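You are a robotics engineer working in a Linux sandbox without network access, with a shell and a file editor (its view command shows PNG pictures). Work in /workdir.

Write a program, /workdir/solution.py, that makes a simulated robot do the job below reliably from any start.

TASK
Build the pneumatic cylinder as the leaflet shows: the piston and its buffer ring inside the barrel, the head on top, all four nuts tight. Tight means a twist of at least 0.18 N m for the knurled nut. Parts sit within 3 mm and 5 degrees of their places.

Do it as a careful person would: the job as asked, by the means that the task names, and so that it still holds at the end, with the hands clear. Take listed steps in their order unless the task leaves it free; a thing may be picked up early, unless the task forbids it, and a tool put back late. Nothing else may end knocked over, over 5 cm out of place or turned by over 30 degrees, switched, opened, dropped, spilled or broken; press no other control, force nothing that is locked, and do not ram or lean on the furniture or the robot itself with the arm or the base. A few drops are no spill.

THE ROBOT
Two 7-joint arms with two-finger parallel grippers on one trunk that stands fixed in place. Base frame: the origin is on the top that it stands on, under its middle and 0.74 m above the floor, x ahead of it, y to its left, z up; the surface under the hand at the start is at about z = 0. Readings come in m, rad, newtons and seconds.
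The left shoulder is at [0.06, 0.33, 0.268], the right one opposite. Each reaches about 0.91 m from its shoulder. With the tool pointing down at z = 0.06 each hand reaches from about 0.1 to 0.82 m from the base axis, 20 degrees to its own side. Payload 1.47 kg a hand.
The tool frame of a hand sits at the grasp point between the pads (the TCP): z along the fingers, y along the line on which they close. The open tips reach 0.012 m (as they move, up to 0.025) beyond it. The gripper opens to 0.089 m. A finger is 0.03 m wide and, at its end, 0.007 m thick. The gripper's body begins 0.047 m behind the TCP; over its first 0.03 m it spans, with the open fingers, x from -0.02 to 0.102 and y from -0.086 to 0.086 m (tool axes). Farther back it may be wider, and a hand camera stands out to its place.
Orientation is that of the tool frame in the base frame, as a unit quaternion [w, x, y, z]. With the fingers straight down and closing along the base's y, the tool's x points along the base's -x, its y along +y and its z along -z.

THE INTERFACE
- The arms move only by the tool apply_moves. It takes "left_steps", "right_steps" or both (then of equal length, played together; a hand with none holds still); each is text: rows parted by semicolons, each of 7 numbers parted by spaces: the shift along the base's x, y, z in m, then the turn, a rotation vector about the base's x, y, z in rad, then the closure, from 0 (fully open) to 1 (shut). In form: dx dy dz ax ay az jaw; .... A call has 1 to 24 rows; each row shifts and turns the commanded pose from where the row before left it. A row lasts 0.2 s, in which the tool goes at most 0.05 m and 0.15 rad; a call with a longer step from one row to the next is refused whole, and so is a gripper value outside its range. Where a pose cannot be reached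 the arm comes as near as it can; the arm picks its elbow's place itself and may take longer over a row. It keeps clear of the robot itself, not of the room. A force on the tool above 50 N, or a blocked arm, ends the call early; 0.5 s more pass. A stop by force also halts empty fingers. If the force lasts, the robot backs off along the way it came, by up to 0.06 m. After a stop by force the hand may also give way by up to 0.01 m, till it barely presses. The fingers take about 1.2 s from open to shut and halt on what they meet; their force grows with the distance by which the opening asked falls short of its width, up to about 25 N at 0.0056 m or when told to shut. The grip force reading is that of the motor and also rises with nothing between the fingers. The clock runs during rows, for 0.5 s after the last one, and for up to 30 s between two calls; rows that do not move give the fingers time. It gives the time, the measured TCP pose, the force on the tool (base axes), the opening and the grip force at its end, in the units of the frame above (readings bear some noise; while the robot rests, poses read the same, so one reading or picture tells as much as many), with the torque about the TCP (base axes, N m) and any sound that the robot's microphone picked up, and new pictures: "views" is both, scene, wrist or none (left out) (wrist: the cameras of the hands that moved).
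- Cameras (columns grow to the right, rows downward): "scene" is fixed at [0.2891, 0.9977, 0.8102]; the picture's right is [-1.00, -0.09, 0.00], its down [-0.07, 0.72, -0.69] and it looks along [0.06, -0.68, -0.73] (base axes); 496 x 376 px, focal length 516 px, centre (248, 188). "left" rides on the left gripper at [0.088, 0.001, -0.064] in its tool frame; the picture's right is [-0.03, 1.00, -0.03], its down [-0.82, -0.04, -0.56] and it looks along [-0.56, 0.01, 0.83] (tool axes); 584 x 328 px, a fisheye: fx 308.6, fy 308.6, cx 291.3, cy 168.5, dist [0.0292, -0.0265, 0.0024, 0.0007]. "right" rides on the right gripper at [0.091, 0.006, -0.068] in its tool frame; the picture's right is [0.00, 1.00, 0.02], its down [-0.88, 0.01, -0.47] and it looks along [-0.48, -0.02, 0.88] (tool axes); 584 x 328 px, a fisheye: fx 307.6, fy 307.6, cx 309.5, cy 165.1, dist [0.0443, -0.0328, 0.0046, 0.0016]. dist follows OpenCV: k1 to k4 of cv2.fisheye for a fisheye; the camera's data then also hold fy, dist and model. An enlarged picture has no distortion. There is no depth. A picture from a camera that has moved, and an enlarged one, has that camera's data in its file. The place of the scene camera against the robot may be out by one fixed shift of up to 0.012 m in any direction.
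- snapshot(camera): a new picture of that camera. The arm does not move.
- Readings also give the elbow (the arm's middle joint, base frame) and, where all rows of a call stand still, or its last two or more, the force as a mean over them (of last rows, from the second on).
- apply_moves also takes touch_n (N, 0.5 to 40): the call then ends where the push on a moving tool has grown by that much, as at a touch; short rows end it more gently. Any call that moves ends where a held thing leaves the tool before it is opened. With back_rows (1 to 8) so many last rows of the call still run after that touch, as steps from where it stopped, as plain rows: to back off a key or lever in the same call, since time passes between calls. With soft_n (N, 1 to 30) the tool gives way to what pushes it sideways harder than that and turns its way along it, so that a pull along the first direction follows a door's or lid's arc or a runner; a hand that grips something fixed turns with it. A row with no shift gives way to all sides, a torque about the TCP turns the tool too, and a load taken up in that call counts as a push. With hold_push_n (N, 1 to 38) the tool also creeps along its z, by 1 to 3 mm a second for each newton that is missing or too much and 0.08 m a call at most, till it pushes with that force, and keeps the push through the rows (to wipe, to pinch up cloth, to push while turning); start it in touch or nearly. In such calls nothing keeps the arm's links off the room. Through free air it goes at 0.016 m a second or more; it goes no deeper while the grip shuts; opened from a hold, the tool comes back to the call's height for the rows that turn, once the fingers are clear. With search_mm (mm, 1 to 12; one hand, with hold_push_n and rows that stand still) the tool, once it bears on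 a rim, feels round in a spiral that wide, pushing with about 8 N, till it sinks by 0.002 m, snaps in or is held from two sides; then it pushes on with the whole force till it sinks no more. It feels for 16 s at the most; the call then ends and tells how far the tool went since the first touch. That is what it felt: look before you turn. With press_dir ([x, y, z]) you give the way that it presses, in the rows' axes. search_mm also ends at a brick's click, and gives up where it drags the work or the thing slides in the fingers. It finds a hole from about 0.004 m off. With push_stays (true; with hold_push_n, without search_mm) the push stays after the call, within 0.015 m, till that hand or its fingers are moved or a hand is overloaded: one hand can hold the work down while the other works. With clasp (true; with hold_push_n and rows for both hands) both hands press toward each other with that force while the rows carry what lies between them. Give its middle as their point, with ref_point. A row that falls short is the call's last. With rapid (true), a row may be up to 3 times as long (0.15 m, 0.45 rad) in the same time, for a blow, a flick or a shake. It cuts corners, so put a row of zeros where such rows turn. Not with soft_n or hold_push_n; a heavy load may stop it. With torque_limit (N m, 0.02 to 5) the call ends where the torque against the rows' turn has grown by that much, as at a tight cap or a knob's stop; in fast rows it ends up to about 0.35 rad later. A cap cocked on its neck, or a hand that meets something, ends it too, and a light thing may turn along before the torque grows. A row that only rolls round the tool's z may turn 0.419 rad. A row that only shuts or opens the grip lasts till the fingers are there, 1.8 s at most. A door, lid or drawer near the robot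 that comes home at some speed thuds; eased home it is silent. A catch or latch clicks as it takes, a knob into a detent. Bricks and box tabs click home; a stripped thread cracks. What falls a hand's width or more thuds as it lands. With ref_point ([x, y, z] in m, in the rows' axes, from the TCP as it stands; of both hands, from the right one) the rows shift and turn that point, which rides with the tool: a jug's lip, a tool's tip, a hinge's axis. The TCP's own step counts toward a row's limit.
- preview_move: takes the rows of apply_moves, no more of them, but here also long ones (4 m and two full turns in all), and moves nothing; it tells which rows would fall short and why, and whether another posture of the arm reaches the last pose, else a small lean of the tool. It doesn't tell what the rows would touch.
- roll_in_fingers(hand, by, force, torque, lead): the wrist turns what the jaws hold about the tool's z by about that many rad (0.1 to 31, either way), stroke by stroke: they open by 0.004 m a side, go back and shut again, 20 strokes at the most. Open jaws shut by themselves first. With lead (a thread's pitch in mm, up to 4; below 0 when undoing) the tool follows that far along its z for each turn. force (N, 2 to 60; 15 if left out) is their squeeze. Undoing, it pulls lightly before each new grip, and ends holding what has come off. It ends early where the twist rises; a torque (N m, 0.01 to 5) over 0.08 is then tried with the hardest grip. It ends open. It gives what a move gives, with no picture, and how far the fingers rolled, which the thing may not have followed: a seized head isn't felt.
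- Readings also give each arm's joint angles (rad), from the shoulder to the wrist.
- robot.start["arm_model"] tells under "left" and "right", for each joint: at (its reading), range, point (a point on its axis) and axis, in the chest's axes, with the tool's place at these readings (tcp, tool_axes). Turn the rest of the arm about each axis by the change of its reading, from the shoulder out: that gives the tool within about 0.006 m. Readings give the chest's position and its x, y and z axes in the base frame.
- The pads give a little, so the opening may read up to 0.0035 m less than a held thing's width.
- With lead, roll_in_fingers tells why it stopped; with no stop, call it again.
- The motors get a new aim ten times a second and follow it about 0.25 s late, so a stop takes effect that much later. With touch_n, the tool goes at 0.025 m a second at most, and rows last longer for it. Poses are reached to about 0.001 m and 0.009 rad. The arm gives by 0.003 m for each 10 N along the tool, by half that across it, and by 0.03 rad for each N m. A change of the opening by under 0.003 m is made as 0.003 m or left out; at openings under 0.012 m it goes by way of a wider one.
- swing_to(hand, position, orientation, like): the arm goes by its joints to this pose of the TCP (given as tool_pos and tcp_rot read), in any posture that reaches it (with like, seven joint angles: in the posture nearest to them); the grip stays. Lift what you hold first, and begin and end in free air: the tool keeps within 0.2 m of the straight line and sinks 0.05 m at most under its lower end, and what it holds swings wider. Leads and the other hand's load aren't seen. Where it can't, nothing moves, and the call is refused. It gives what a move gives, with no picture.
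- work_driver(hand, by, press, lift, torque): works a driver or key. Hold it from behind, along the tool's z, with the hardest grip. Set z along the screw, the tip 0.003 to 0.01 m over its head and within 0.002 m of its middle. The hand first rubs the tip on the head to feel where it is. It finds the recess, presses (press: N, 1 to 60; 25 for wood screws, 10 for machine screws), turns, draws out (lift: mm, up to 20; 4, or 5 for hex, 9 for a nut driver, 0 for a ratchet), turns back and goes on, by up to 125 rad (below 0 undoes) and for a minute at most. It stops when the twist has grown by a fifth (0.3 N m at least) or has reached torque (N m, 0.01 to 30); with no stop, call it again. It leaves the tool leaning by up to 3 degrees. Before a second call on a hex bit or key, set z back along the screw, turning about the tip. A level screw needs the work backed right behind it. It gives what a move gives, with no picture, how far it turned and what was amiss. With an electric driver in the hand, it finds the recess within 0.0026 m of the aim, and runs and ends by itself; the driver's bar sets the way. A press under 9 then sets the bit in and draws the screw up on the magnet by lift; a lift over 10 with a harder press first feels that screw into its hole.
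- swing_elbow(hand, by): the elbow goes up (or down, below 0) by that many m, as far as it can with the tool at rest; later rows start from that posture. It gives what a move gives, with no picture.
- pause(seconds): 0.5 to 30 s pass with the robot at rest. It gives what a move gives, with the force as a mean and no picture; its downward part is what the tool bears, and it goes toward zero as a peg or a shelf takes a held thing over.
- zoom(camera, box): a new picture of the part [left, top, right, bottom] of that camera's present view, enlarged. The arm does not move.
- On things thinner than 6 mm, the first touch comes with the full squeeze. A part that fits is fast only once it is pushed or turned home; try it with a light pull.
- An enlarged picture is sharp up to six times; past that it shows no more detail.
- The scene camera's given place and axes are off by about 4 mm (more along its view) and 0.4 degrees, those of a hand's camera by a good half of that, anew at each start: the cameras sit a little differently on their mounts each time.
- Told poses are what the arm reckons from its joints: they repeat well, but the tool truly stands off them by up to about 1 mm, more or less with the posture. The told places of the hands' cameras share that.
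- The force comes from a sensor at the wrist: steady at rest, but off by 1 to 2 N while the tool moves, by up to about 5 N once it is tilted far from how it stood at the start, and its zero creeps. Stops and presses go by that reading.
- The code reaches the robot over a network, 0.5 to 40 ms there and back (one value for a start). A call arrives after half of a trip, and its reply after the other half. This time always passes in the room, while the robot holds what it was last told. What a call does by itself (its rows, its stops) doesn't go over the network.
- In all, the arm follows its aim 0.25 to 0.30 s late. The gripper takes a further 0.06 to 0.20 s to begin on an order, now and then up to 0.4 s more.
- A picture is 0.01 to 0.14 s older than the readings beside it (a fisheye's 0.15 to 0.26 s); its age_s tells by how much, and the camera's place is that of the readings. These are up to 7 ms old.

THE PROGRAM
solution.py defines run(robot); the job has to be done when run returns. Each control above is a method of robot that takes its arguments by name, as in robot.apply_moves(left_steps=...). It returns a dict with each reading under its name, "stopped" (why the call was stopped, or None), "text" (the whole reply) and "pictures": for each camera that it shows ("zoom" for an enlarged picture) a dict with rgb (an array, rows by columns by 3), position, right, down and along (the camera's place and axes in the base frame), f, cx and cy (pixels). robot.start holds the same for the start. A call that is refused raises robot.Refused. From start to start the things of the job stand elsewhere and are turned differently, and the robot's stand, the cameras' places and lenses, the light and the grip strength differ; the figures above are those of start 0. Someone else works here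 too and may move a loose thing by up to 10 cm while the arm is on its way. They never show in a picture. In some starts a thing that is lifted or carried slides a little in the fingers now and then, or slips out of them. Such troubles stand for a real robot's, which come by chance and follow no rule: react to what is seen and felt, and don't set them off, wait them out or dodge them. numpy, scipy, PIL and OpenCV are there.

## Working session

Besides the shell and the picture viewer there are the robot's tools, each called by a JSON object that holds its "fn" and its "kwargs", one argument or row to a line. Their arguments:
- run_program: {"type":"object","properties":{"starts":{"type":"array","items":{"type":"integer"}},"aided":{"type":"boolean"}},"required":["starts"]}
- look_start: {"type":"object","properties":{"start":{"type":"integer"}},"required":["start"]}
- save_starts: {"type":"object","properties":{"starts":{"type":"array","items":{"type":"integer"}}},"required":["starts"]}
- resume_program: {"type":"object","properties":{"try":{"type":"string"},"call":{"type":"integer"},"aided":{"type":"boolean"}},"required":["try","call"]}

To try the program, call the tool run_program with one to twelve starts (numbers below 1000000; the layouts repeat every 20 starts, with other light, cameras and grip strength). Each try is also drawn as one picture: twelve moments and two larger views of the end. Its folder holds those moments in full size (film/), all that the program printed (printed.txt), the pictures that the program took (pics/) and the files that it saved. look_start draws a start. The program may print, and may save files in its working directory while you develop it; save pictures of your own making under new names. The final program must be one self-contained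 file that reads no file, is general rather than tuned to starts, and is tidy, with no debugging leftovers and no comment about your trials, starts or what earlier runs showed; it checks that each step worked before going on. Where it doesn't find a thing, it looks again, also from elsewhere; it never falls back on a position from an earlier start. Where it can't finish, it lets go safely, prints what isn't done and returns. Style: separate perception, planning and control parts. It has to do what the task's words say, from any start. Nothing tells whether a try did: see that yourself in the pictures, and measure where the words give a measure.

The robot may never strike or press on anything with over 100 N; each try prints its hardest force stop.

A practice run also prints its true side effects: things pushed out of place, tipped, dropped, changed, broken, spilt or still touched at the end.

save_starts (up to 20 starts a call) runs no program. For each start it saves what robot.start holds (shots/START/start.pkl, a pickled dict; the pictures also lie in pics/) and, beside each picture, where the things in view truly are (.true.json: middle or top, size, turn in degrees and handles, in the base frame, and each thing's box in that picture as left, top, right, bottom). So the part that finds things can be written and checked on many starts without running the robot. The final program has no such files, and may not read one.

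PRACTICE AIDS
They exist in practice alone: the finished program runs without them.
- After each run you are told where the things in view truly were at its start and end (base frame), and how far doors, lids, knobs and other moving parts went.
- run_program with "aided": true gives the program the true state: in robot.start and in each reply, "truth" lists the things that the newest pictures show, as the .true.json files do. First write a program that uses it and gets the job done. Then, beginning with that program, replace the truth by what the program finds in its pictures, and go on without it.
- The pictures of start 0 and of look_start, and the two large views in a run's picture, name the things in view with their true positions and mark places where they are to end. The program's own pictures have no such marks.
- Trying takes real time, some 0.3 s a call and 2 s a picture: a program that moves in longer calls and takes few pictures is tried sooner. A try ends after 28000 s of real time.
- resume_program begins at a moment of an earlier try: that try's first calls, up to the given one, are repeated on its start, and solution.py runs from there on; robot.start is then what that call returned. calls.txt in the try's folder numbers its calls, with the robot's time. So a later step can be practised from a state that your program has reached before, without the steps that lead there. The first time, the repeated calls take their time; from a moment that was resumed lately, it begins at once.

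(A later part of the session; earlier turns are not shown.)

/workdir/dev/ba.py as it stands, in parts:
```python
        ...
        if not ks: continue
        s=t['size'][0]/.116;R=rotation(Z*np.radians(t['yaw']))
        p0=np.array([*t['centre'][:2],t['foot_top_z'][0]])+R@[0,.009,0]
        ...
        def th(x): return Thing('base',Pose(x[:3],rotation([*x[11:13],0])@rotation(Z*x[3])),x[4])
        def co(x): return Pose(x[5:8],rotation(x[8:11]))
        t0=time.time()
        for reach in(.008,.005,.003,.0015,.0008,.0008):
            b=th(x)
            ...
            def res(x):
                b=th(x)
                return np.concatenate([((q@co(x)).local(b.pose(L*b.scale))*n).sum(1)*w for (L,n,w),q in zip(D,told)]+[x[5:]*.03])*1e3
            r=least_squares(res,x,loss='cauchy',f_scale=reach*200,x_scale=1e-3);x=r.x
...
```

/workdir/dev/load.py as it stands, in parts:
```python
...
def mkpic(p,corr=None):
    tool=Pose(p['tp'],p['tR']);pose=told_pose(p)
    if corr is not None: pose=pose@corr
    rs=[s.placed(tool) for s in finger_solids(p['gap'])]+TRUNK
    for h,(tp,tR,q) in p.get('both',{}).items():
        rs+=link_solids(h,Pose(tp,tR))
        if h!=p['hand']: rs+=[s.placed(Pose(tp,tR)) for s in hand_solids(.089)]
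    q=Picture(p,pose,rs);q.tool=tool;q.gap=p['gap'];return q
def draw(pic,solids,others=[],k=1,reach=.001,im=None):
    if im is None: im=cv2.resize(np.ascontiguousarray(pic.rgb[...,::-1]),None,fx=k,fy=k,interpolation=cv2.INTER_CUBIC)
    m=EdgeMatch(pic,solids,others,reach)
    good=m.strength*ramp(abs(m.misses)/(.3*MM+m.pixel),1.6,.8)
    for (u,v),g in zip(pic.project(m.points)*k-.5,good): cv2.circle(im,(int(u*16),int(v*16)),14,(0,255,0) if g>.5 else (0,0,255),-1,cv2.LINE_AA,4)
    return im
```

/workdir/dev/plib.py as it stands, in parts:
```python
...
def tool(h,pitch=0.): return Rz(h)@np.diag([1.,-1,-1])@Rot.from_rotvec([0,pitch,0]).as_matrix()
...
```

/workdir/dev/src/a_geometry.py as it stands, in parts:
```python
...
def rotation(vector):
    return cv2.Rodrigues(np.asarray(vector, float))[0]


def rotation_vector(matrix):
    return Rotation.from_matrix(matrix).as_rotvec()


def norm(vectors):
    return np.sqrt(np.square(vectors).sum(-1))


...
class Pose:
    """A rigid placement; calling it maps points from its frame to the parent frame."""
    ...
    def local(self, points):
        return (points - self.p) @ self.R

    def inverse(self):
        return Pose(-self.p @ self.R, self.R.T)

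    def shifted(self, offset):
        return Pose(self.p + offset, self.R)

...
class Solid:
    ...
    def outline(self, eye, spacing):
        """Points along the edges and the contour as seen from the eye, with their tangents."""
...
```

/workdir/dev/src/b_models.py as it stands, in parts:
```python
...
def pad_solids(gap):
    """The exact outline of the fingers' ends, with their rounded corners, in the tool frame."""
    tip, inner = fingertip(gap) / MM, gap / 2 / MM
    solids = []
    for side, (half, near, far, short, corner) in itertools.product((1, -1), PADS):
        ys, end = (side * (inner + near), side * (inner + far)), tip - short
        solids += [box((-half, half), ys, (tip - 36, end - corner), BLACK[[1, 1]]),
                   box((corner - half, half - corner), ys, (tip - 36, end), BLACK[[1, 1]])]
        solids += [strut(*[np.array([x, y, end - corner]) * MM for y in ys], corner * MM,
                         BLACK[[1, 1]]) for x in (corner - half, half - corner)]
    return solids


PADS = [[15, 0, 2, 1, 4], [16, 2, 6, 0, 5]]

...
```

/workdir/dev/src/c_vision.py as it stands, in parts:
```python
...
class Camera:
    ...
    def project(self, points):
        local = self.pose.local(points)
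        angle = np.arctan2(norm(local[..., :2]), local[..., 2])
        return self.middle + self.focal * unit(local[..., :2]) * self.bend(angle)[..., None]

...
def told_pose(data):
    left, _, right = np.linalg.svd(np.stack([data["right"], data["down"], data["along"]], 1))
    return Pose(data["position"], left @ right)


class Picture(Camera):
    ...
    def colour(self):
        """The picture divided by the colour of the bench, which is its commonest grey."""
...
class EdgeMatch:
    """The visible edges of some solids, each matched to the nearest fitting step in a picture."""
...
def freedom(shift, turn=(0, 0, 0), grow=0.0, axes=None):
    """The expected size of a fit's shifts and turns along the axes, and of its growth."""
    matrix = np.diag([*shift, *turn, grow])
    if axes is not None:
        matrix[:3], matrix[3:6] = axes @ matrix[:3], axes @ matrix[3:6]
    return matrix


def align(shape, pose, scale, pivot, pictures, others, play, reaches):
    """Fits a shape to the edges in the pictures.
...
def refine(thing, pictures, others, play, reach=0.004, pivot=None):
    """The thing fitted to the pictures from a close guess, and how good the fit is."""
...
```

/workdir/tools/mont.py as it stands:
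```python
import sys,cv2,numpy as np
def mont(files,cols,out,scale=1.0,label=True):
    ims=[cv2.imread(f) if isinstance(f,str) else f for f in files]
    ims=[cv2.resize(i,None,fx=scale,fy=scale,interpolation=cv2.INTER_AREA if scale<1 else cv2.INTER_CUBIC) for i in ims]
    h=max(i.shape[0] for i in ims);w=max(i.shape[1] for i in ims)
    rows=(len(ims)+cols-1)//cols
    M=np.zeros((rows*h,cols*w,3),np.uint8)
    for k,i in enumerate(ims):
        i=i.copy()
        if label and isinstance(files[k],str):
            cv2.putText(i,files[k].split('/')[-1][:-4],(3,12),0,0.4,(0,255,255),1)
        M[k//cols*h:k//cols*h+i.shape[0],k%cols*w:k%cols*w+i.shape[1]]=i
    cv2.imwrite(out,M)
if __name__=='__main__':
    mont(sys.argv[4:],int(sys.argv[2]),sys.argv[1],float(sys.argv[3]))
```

View /tmp/m.png

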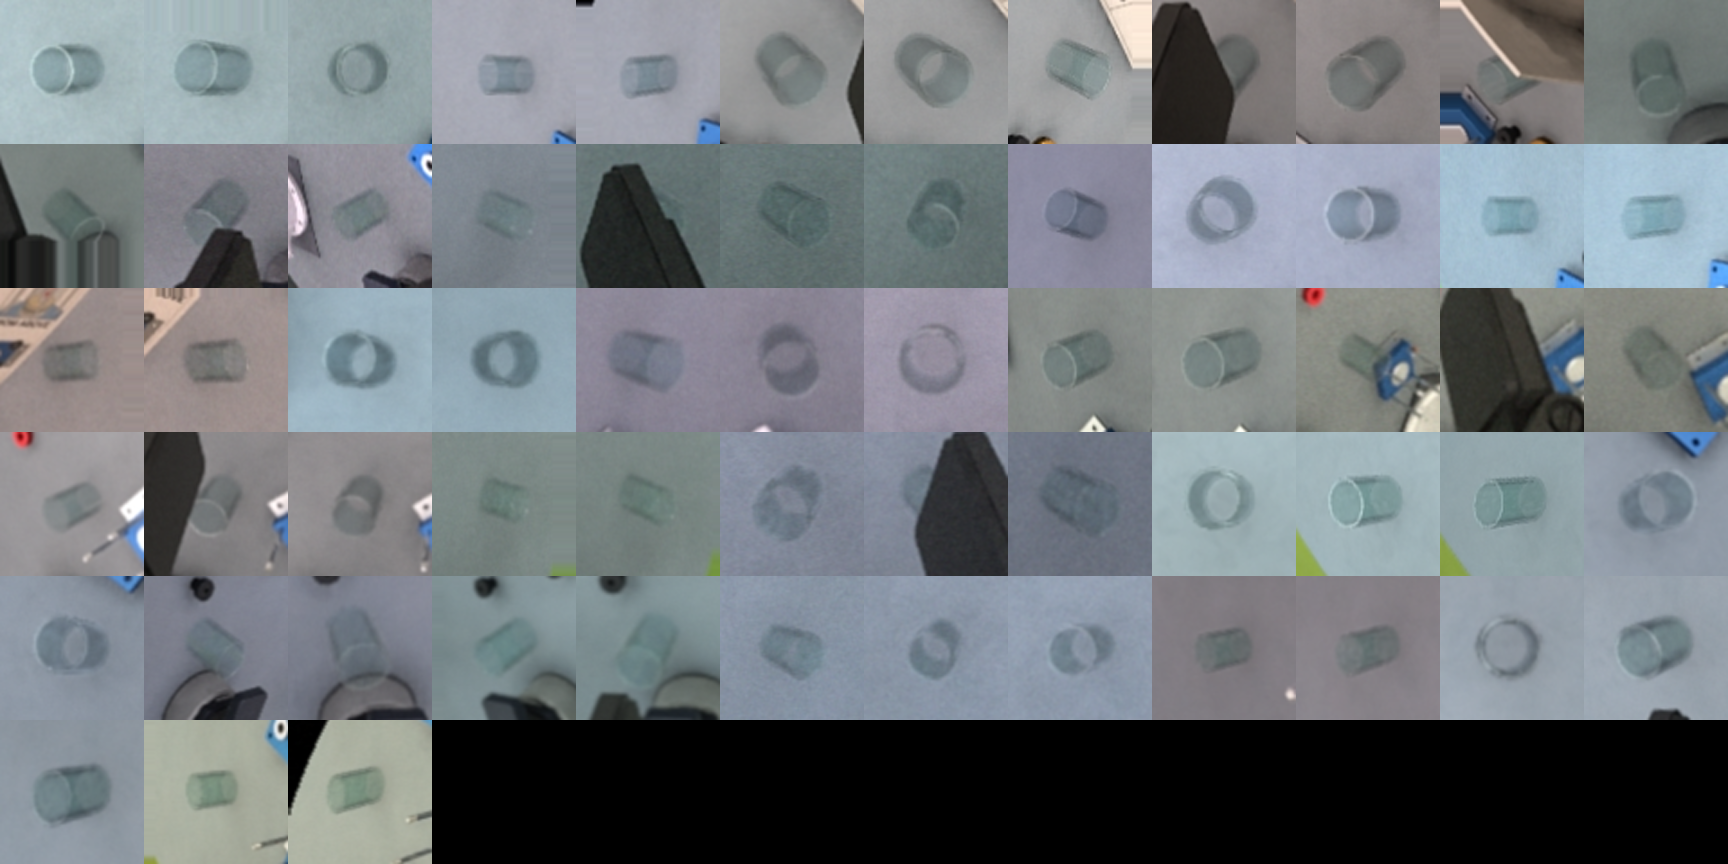

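```bash
cd /workdir/dev && python3 - <<'E'
s=open('ba.py').read()
s=s.replace("+[x[5:]*.03])","+[x[5:]*.03,[(x[4]-s)*.01]])").replace("        t0=time.time()\n","        print(t['size'],s)\n        x[:3]=max((refine(th(x).at(th(x).pose.shifted(R@[0,d,0])),pics[:2],[],freedom((.005,.005,0),(0,0,.05)),.006) for d in(0,-.018)),key=lambda a:a[1])[0].pose.p\n")
s=s.replace("s=t['size'][0]/.116","s=t['size'][2]/.1113")
open('ba.py','w').write(s)
E
export OMP_NUM_THREADS=1 OPENBLAS_NUM_THREADS=1; time python3 ba.py
```

```text
[0.119, 0.093, 0.114] 1.0242587601078168
101 left med 0.089 pos [192.569  97.618  -1.503] s 1.0214 cam [ 1.986  2.184  1.307  0.837 -0.601  4.418] tilt [1.    0.993] z0 -0.002
     per view dev [0.1  0.04 0.07 0.19 0.13 0.11 0.06 0.17] [0.83 0.81 0.81 0.82 0.77 0.81 0.87 0.81]
[0.119, 0.093, 0.114] 1.0242587601078168
101 right med 0.110 pos [193.046  97.991  -1.761] s 1.0222 cam [ 1.181 -0.076  0.515 -1.645 -0.681  2.097] tilt [1.12 0.56] z0 -0.002
     per view dev [0.27 0.04 0.2  0.29 0.12 0.17 0.07 0.17] [0.78 0.81 0.8  0.74 0.83 0.82 0.8  0.75]
[0.115, 0.09, 0.111] 0.9973045822102427
104 left med 0.000 pos [ 205.9 -287.6  380.5] s 0.9973 cam [-0. -0. -0. -0.  0. -0.] tilt [-0.  0.] z0 -0.009
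     per view dev [0. 0. 0. 0. 0. 0. 0. 0.] [0. 0. 0. 0. 0. 0. 0. 0.]
[0.124, 0.097, 0.119] 1.069182389937107
105 left med 0.115 pos [184.746 157.379  -7.178] s 1.0669 cam [-0.276  0.174  2.298  1.343  4.169 -4.337] tilt [ 0.405 -2.464] z0 -0.007
     per view dev [0.1  0.16 0.09 0.16 0.22 0.23 0.09 0.34] [0.78 0.83 0.76 0.77 0.75 0.81 0.86 0.76]
[0.124, 0.097, 0.119] 1.069182389937107
105 right med 0.119 pos [184.222 157.364  -5.704] s 1.0716 cam [ -5.04    1.687   0.937   1.832  13.439 -26.973] tilt [0.959 0.677] z0 -0.007
     per view dev [0.3  0.06 0.44 0.15 0.31 0.38 0.07 0.54] [0.85 0.81 0.8  0.78 0.83 0.82 0.76 0.58]
[0.111, 0.087, 0.107] 0.9613656783468104
108 left med 0.086 pos [ 158.366 -172.766  -14.747] s 0.9522 cam [ -5.115  -6.421   3.025  -2.587  21.555 -21.989] tilt [1.472 3.168] z0 -0.007
     per view dev [0.06 0.09 0.06 0.09 0.1  0.11 0.17 0.22] [0.85 0.37 0.38 0.71 0.78 0.78 0.83 0.83]
[0.108, 0.084, 0.103] 0.9254267744833783
116 left med 0.104 pos [182.04  134.819  -5.194] s 0.9260 cam [-0.639 -0.648 -1.923  1.69  -1.214 -7.063] tilt [-0.389  0.851] z0 -0.005
     per view dev [0.17 0.04 0.13 0.1  0.13 0.1  0.05 0.34] [0.87 0.84 0.83 0.84 0.81 0.84 0.89 0.78]
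[0.108, 0.084, 0.103] 0.9254267744833783
116 right med 0.102 pos [182.33  134.542  -5.559] s 0.9270 cam [ 1.271 -1.8   -0.26   5.096  0.329 -5.316] tilt [-0.782 -0.01 ] z0 -0.005
     per view dev [0.1  0.11 0.17 0.1  0.06 0.33 0.15 0.18] [0.83 0.87 0.86 0.79 0.82 0.81 0.86 0.79]
real	0m11.864s
user	0m11.606s
sys	0m0.198s
```

```bash
cd /workdir/dev && cat > /tmp/a.py <<'E'
import sys;sys.path.insert(0,'/workdir/dev')
from load import *
ims=[]
for s,h in((104,'left'),(105,'right'),(108,'left')):
    P=pickle.load(open(f'/workdir/runs/014_start{s}/pics.pkl','rb'))
    for i in range(8):
        p=P[h+'base%d'%i];q=mkpic(p);c=q.tool.inverse()@q.pose
        print(s,i,p['tp'],c.p*1e3,rotation_vector(c.R)*1e3,p['f'],(q.rgb[5,5]/q.colour[5,5]).round())
        ims.append(p['rgb'][...,::-1])
mont(ims,8,'/tmp/m.png',.4)
E
python3 /tmp/a.py
```

```text
104 0 [ 0.192 -0.197  0.315] [ 91.426  -1.749 -65.26 ] [-366.909 -377.266 1639.689] 1204.7 [132. 119. 116.]
104 1 [ 0.173 -0.198  0.311] [ 90.935  -1.715 -65.107] [-366.823 -376.056 1637.75 ] 1138.6 [182. 158. 145.]
104 2 [ 0.173 -0.198  0.311] [ 90.935  -1.715 -65.107] [-366.781 -376.092 1637.738] 1138.6 [196. 171. 157.]
104 3 [ 0.168 -0.197  0.291] [ 91.044  -1.836 -65.249] [-367.537 -376.316 1639.083] 1091.1 [215. 187. 172.]
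104 4 [ 0.168 -0.197  0.291] [ 91.044  -1.835 -65.149] [-367.537 -376.316 1639.083] 1091.1 [198. 172. 158.]
104 5 [ 0.168 -0.197  0.291] [ 91.044  -1.835 -65.149] [-367.537 -376.316 1639.083] 1091.1 [200. 176. 160.]
104 6 [ 0.168 -0.197  0.291] [ 91.044  -1.835 -65.149] [-367.537 -376.316 1639.083] 1091.1 [192. 168. 152.]
104 7 [ 0.168 -0.197  0.291] [ 91.044  -1.835 -65.149] [-367.537 -376.316 1639.083] 1091.1 [209. 183. 168.]
105 0 [0.19 0.15 0.3 ] [ 89.401   0.029 -69.716] [-476.75  -418.334 1537.966] 1108.7 [123. 131. 125.]
105 1 [0.191 0.15  0.3  ] [ 89.485  -0.064 -69.638] [-474.898 -421.406 1536.684] 1108.7 [ 97. 104. 100.]
105 2 [0.19 0.15 0.17] [ 89.555  -0.277 -69.637] [-474.286 -421.539 1537.768] 687.6 [119. 127. 122.]
105 3 [0.19  0.15  0.171] [ 89.585  -0.285 -69.649] [-477.775 -420.052 1537.589] 692.0 [117. 124. 119.]
105 4 [0.19  0.15  0.171] [ 89.212  -0.503 -69.851] [-475.907 -421.617 1537.348] 690.2 [127. 133. 128.]
105 5 [0.19  0.149 0.3  ] [ 89.32   -0.193 -69.576] [-479.514 -421.898 1535.239] 1098.5 [121. 128. 123.]
105 6 [0.177 0.103 0.191] [ 89.146   0.088 -69.743] [-475.531 -419.266 1538.421] 783.7 [100. 107. 103.]
105 7 [0.201 0.19  0.194] [ 89.794  -0.243 -69.903] [-477.035 -418.555 1537.021] 788.4 [110. 118. 113.]
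108 0 [ 0.176 -0.179  0.305] [ 94.399  -2.755 -68.338] [-496.72  -422.847 1438.651] 1124.9 [124. 126. 125.]
108 1 [ 0.171 -0.179  0.303] [ 94.193  -2.413 -68.542] [-494.152 -423.171 1439.5  ] 1095.7 [158. 160. 159.]
108 2 [ 0.171 -0.179  0.303] [ 94.193  -2.413 -68.542] [-494.177 -423.121 1439.379] 1095.7 [149. 150. 150.]
108 3 [ 0.167 -0.179  0.235] [ 94.241  -2.426 -68.389] [-494.301 -424.357 1437.273] 898.4 [145. 146. 146.]
108 4 [ 0.167 -0.179  0.235] [ 94.158  -2.488 -68.491] [-494.322 -424.316 1438.265] 898.4 [133. 133. 133.]
108 5 [ 0.167 -0.179  0.235] [ 94.158  -2.488 -68.491] [-494.345 -424.336 1438.26 ] 898.4 [138. 137. 137.]
108 6 [ 0.166 -0.175  0.231] [ 94.057  -2.269 -68.556] [-494.715 -423.413 1439.241] 888.6 [134. 135. 135.]
108 7 [ 0.166 -0.178  0.229] [ 94.342  -2.644 -68.503] [-495.265 -424.147 1438.733] 884.4 [133. 135. 135.]
```

View /tmp/m.png

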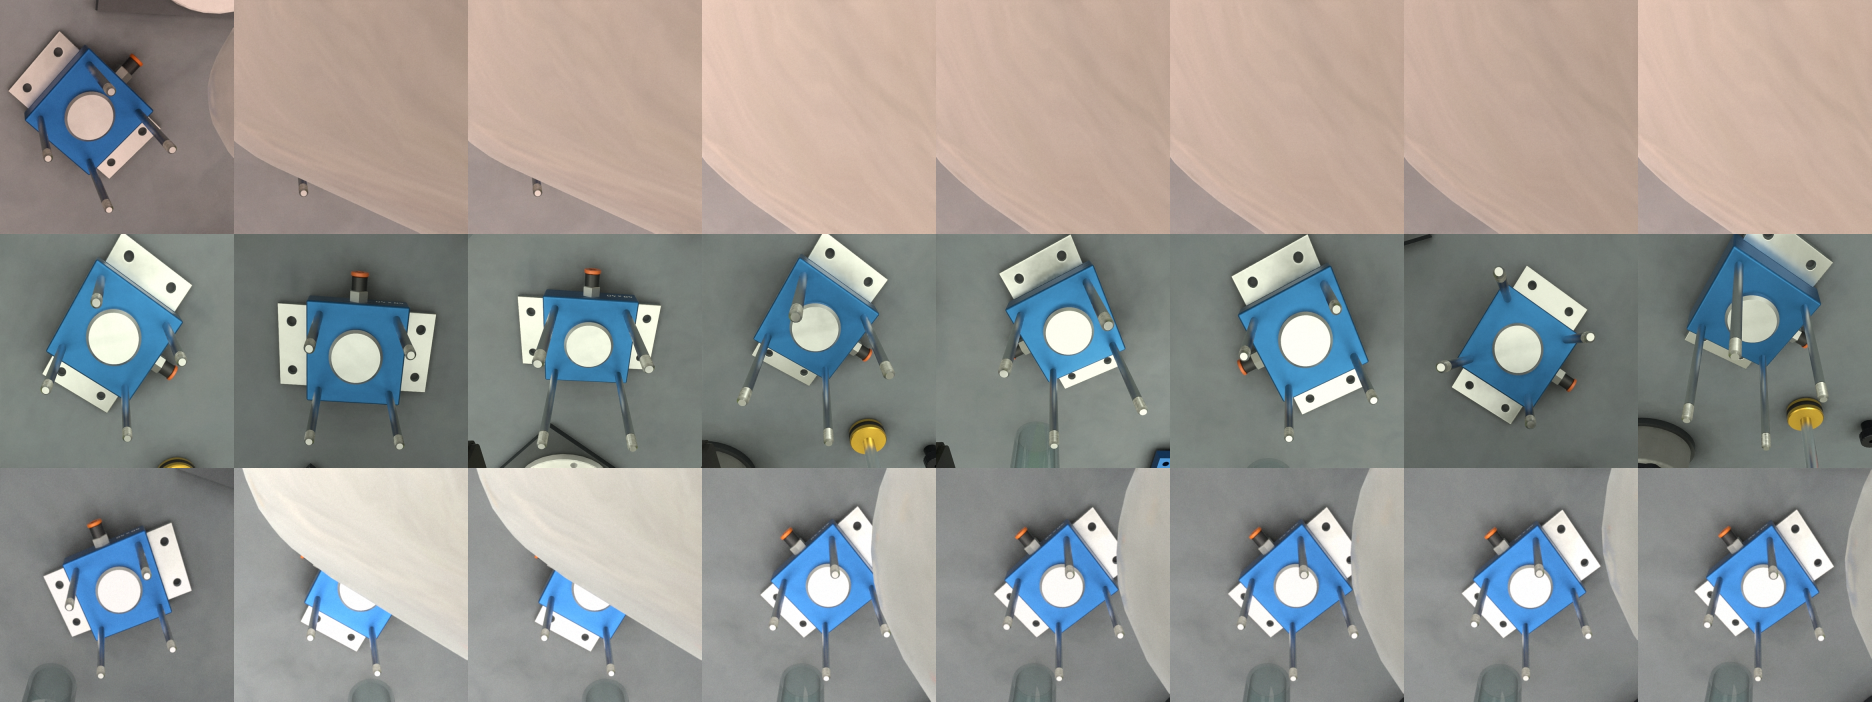

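```bash
cd /workdir/dev && cat > fing.py <<'E'
from load import *
import load
from scipy.optimize import least_squares
from scipy.spatial import cKDTree
BA=pickle.load(open('ba.pkl','rb'))
cams=[]
for f in sorted(glob.glob('/workdir/runs/014_start*/pics.pkl')):
    P=pickle.load(open(f,'rb'))
    for h in SIDES:
        p=mkpic(P[h+'fingers0']);p.robot_solids=[];p.mount=p.tool.inverse()@p.pose
        ms=[Pose(P[k]['tp'],P[k]['tR']).inverse()@told_pose(P[k]) for k in P if k.startswith(h)]
        p.mount=Pose(np.mean([m.p for m in ms],0),Rotation.from_matrix([m.R for m in ms]).mean().as_matrix())
        p.ba=BA.get((f,h)) if f[-12:-9] in('101','105','116') else None;p.name=f[-12:-9]+h
        cams.append(p)
def shape(d,gap):
    load.PADS[:]=[[d[0],d[1],d[2],d[3],d[4]],[d[5],d[2]+d[9],d[6],d[7],d[8]]];return pad_solids(gap)
def pts(d,p,eye): return np.concatenate([s.outline(eye,sp)[0] for s in shape(d,p.gap)])
d=np.array([15,0,2,1,4,16,6,0,5,0.]);C=np.zeros((len(cams),6))
co=lambda c:Pose(c[:3]*1e-3,rotation(c[3:]*1e-3))
probe=np.array([[0,0,.11],[0,0,.24]])
for reach in(.005,.003,.002,.001,.0006,.0006,.0006):
    JJ=[];rr=[];n=len(d)+C.size
    for i,p in enumerate(cams):
        p.pose=p.mount@co(C[i]);S=shape(d,p.gap);sp=max(norm(s.half) for s in S)/18
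        m=EdgeMatch(p,S,[],reach);A=pts(d,p,p.pose.p);idx=cKDTree(A).query(m.points)[1];nn=m.normals@p.pose.R
        own=np.concatenate([np.full(len(s.outline(p.pose.p,sp)[0]),k) for k,s in enumerate(S)])[idx]
        loc=np.array([S[k].pose.local(q)/S[k].half for k,q in zip(own,m.points)])
        def res(d,c):
            S=shape(d,p.gap);Q=np.zeros_like(loc)
            for k,s in enumerate(S): Q[own==k]=s.pose(loc[own==k]*s.half)
            r=[((p.mount@co(c)).local(Q)*nn).sum(1)*1e3*w,c/[2,2,2,4,4,4]]
            if p.ba is not None: r.append((((p.mount@co(c))((p.mount@co(p.ba*1e3)).local(probe))-probe)*1e3/[.1,.1,.5]).ravel())
            return np.concatenate(r)
        w=np.sqrt(.3*m.strength/((reach*200)**2+(m.misses*1e3)**2));r0=res(d,C[i]);J=np.zeros((len(r0),n))
        for k in range(len(d)): J[:,k]=(res(d+np.eye(len(d))[k]*.01,C[i])-r0)/.01
        for k in range(6): J[:,len(d)+6*i+k]=(res(d,C[i]+np.eye(6)[k]*.01)-r0)/.01
        JJ.append(J);rr.append(r0);p.med=np.median(abs(m.misses))*1e3;p.r0=r0
    J=np.vstack(JJ);r=np.concatenate(rr);dx=-np.linalg.solve(J.T@J+np.diag([20 if reach>.0015 else 1]*9+[1e6]+[0]*C.size),J.T@r)
    d+=dx[:len(d)];C+=dx[len(d):].reshape(-1,6);print(d,np.mean([p.med for p in cams]))
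print(C.mean(0),C.std(0))
ims=[]
for i,p in enumerate(cams):
    p.pose=p.mount
    pose,_,q=align(shape(d,p.gap),Pose(),1.,p.pose.p,[p],[],freedom((.002,)*3,(.004,)*3),[.006,.004,.002,.001,.0006,.0006])
    mt=pose.inverse()@p.mount
    if p.ba is not None:
        pr=np.array([[0,0,.02],[0,0,.11],[0,0,.24]]);print(p.name,round(q,2),((mt((p.mount@co(p.ba*1e3)).local(pr))-pr)*1e3).ravel().round(2))
    else: print(p.name,round(q,2),end='; ')
    p.pose=mt
    if i<4:
        im=draw(p,shape(d,p.gap),k=3)
        for sd in(1,-1): ims.append(cv2.getRectSubPix(im,(450,520),tuple(p.project(np.array([0,.046*sd,.0]))*3)))
mont(ims,4,'/tmp/m.png')
E
export OMP_NUM_THREADS=1 OPENBLAS_NUM_THREADS=1; time python3 fing.py
```

```text
[15.276  0.23   1.829  0.352  4.008 16.597  6.321  0.01   5.039 -0.   ] 1.4786698600108847
[15.454  0.427  1.643 -0.24   4.078 17.039  6.454 -0.146  4.99  -0.   ] 0.881970721119298
[15.544  0.537  1.625 -0.65   4.256 17.24   6.442 -0.339  4.953 -0.   ] 0.6639795574496793
[15.656  0.656  1.696 -1.005  4.657 17.183  6.511 -0.82   5.069 -0.   ] 0.4409098368411622
[15.646  0.684  1.794 -1.231  4.727 17.115  6.541 -1.148  5.038 -0.   ] 0.32681449226194165
[15.577  0.675  2.054 -1.451  4.772 16.899  6.683 -1.78   5.213 -0.   ] 0.3083167152425808
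[15.505  0.658  2.362 -1.642  4.827 16.567  6.915 -2.496  5.381 -0.   ] 0.2545274979733824
[ 0.379 -1.221  0.685  1.416  0.515  0.024] [1.225 1.706 2.367 1.425 2.131 3.354]
100left 0.6; 100right 0.55; 101left 0.59 [0.28 0.27 2.38 0.31 0.36 2.38 0.35 0.51 2.38]
101right 0.66 [0.15 0.01 2.09 0.38 0.01 2.09 0.71 0.02 2.09]
104left 0.66; 104right 0.54; 105left 0.67 [ 0.47  0.08  1.81  0.56 -0.05  1.81  0.7  -0.24  1.81]
105right 0.63 [-0.08 -0.39  4.28 -0.   -0.27  4.28  0.12 -0.08  4.28]
108left 0.55; 108right 0.54; 109left 0.47; 109right 0.61; 111left 0.59; 111right 0.59; 112left 0.59; 112right 0.55; 114left 0.58; 114right 0.54; 116left 0.55 [ 0.28 -0.1   2.35  0.38 -0.08  2.35  0.53 -0.04  2.35]
116right 0.57 [ 0.07 -0.03  2.44 -0.03 -0.1   2.44 -0.17 -0.2   2.44]
118left 0.6; 118right 0.62; 
real	0m7.483s
user	0m5.908s
sys	0m0.581s
```

View /tmp/m.png

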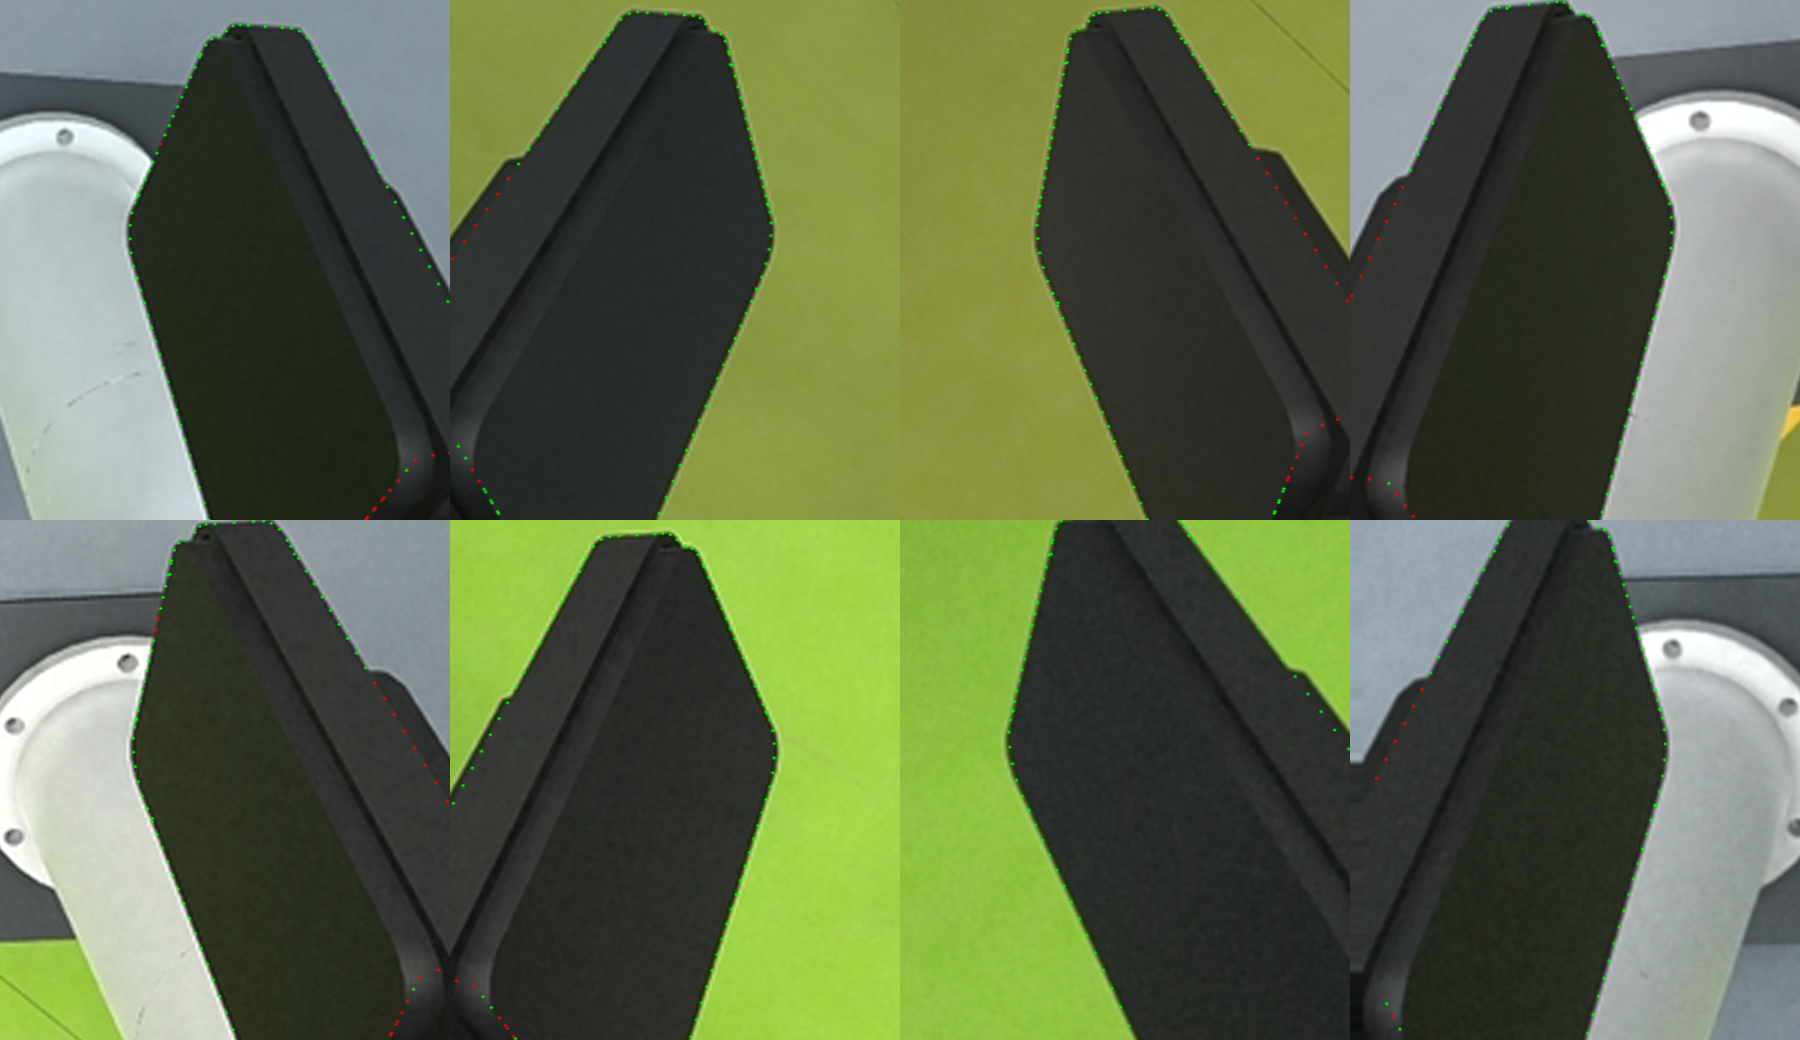

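```bash
cd /workdir/dev && python3 - <<'E'
s=open('src/b_models.py').read()
s=s.replace("""    return solids


PADS""","""    return solids + [box((-half, half), (side * (inner + near), side * (inner + 14)),
                         (tip - 60, tip - short))
                     for side in (1, -1) for half, near, short in ((18, -1, 28), (10, 7, 0))]


PADS""")
open('src/b_models.py','w').write(s)
s=open('fing.py').read()
s=s.replace("d=np.array([15,0,2,1,4,16,6,0,5,0.])","d=np.array([15,0,2,-3,4,16,6,-4,5,0.])").replace("(.005,.003,.002,.001,.0006,.0006,.0006)","(.008,.008,.005,.005,.003,.002,.001,.001,.0006,.0006,.0006,.0006)").replace("[.006,.004,","[.008,.006,.004,")
open('fing.py','w').write(s)
E
export OMP_NUM_THREADS=1 OPENBLAS_NUM_THREADS=1; time python3 fing.py
```

```text
[15.04   0.56   2.051 -2.51   4.045 15.788  6.001 -3.75   5.141  0.   ] 1.6984994731544085
[15.181  0.686  2.14  -2.054  4.099 15.673  6.194 -3.443  5.3    0.   ] 0.7590416882162622
[15.356  0.667  2.235 -1.491  4.189 15.649  6.563 -3.104  5.473  0.   ] 0.5319714523051725
[15.467  0.656  2.371 -0.981  4.276 15.601  6.864 -2.761  5.642  0.   ] 0.37156149756768025
[15.474  0.592  2.622 -0.392  4.418 15.597  7.16  -2.394  5.813  0.   ] 0.2713512746302435
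[15.401  0.537  2.867  0.129  4.52  15.579  7.347 -2.086  5.939  0.   ] 0.16062946618025578
[15.194  0.412  2.899  0.844  4.294 15.739  7.28  -1.42   5.929  0.   ] 0.08641664552582706
[15.117  0.39   2.82   0.935  4.215 15.937  7.158 -1.163  5.928  0.   ] 0.055519468938314435
[15.011  0.355  2.722  1.021  4.001 16.137  7.033 -0.987  5.996  0.   ] 0.04775613374267324
[14.966  0.337  2.67   1.065  3.878 16.251  6.96  -0.909  6.067  0.   ] 0.043692120677885776
[14.894  0.302  2.628  1.136  3.726 16.347  6.897 -0.841  6.126  0.   ] 0.043382646719581947
[14.853  0.285  2.602  1.175  3.62  16.41   6.854 -0.802  6.181  0.   ] 0.043120745089041575
[ 0.487 -0.076 -0.974  0.706  0.048  0.159] [1.296 1.575 2.522 1.316 1.723 3.542]
100left 0.92; 100right 0.93; 101left 0.93 [ 0.06  0.24  0.14 -0.    0.31  0.14 -0.09  0.42  0.14]
101right 0.94 [-0.09  0.01 -0.12  0.08  0.1  -0.12  0.32  0.23 -0.12]
104left 0.91; 104right 0.93; 105left 0.82 [ 0.19  0.09 -0.4   0.12 -0.09 -0.4   0.03 -0.35 -0.4 ]
105right 0.94 [-0.32 -0.38  2.06 -0.34 -0.23  2.06 -0.37 -0.01  2.06]
108left 0.92; 108right 0.93; 109left 0.75; 109right 0.93; 111left 0.87; 111right 0.94; 112left 0.92; 112right 0.94; 114left 0.93; 114right 0.93; 116left 0.89 [-0.01 -0.06  0.16 -0.07 -0.02  0.16 -0.15  0.03  0.16]
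116right 0.94 [-0.22 -0.04  0.23 -0.5  -0.    0.23 -0.92  0.04  0.23]
118left 0.93; 118right 0.94; 
real	0m10.543s
user	0m9.793s
sys	0m0.449s
```

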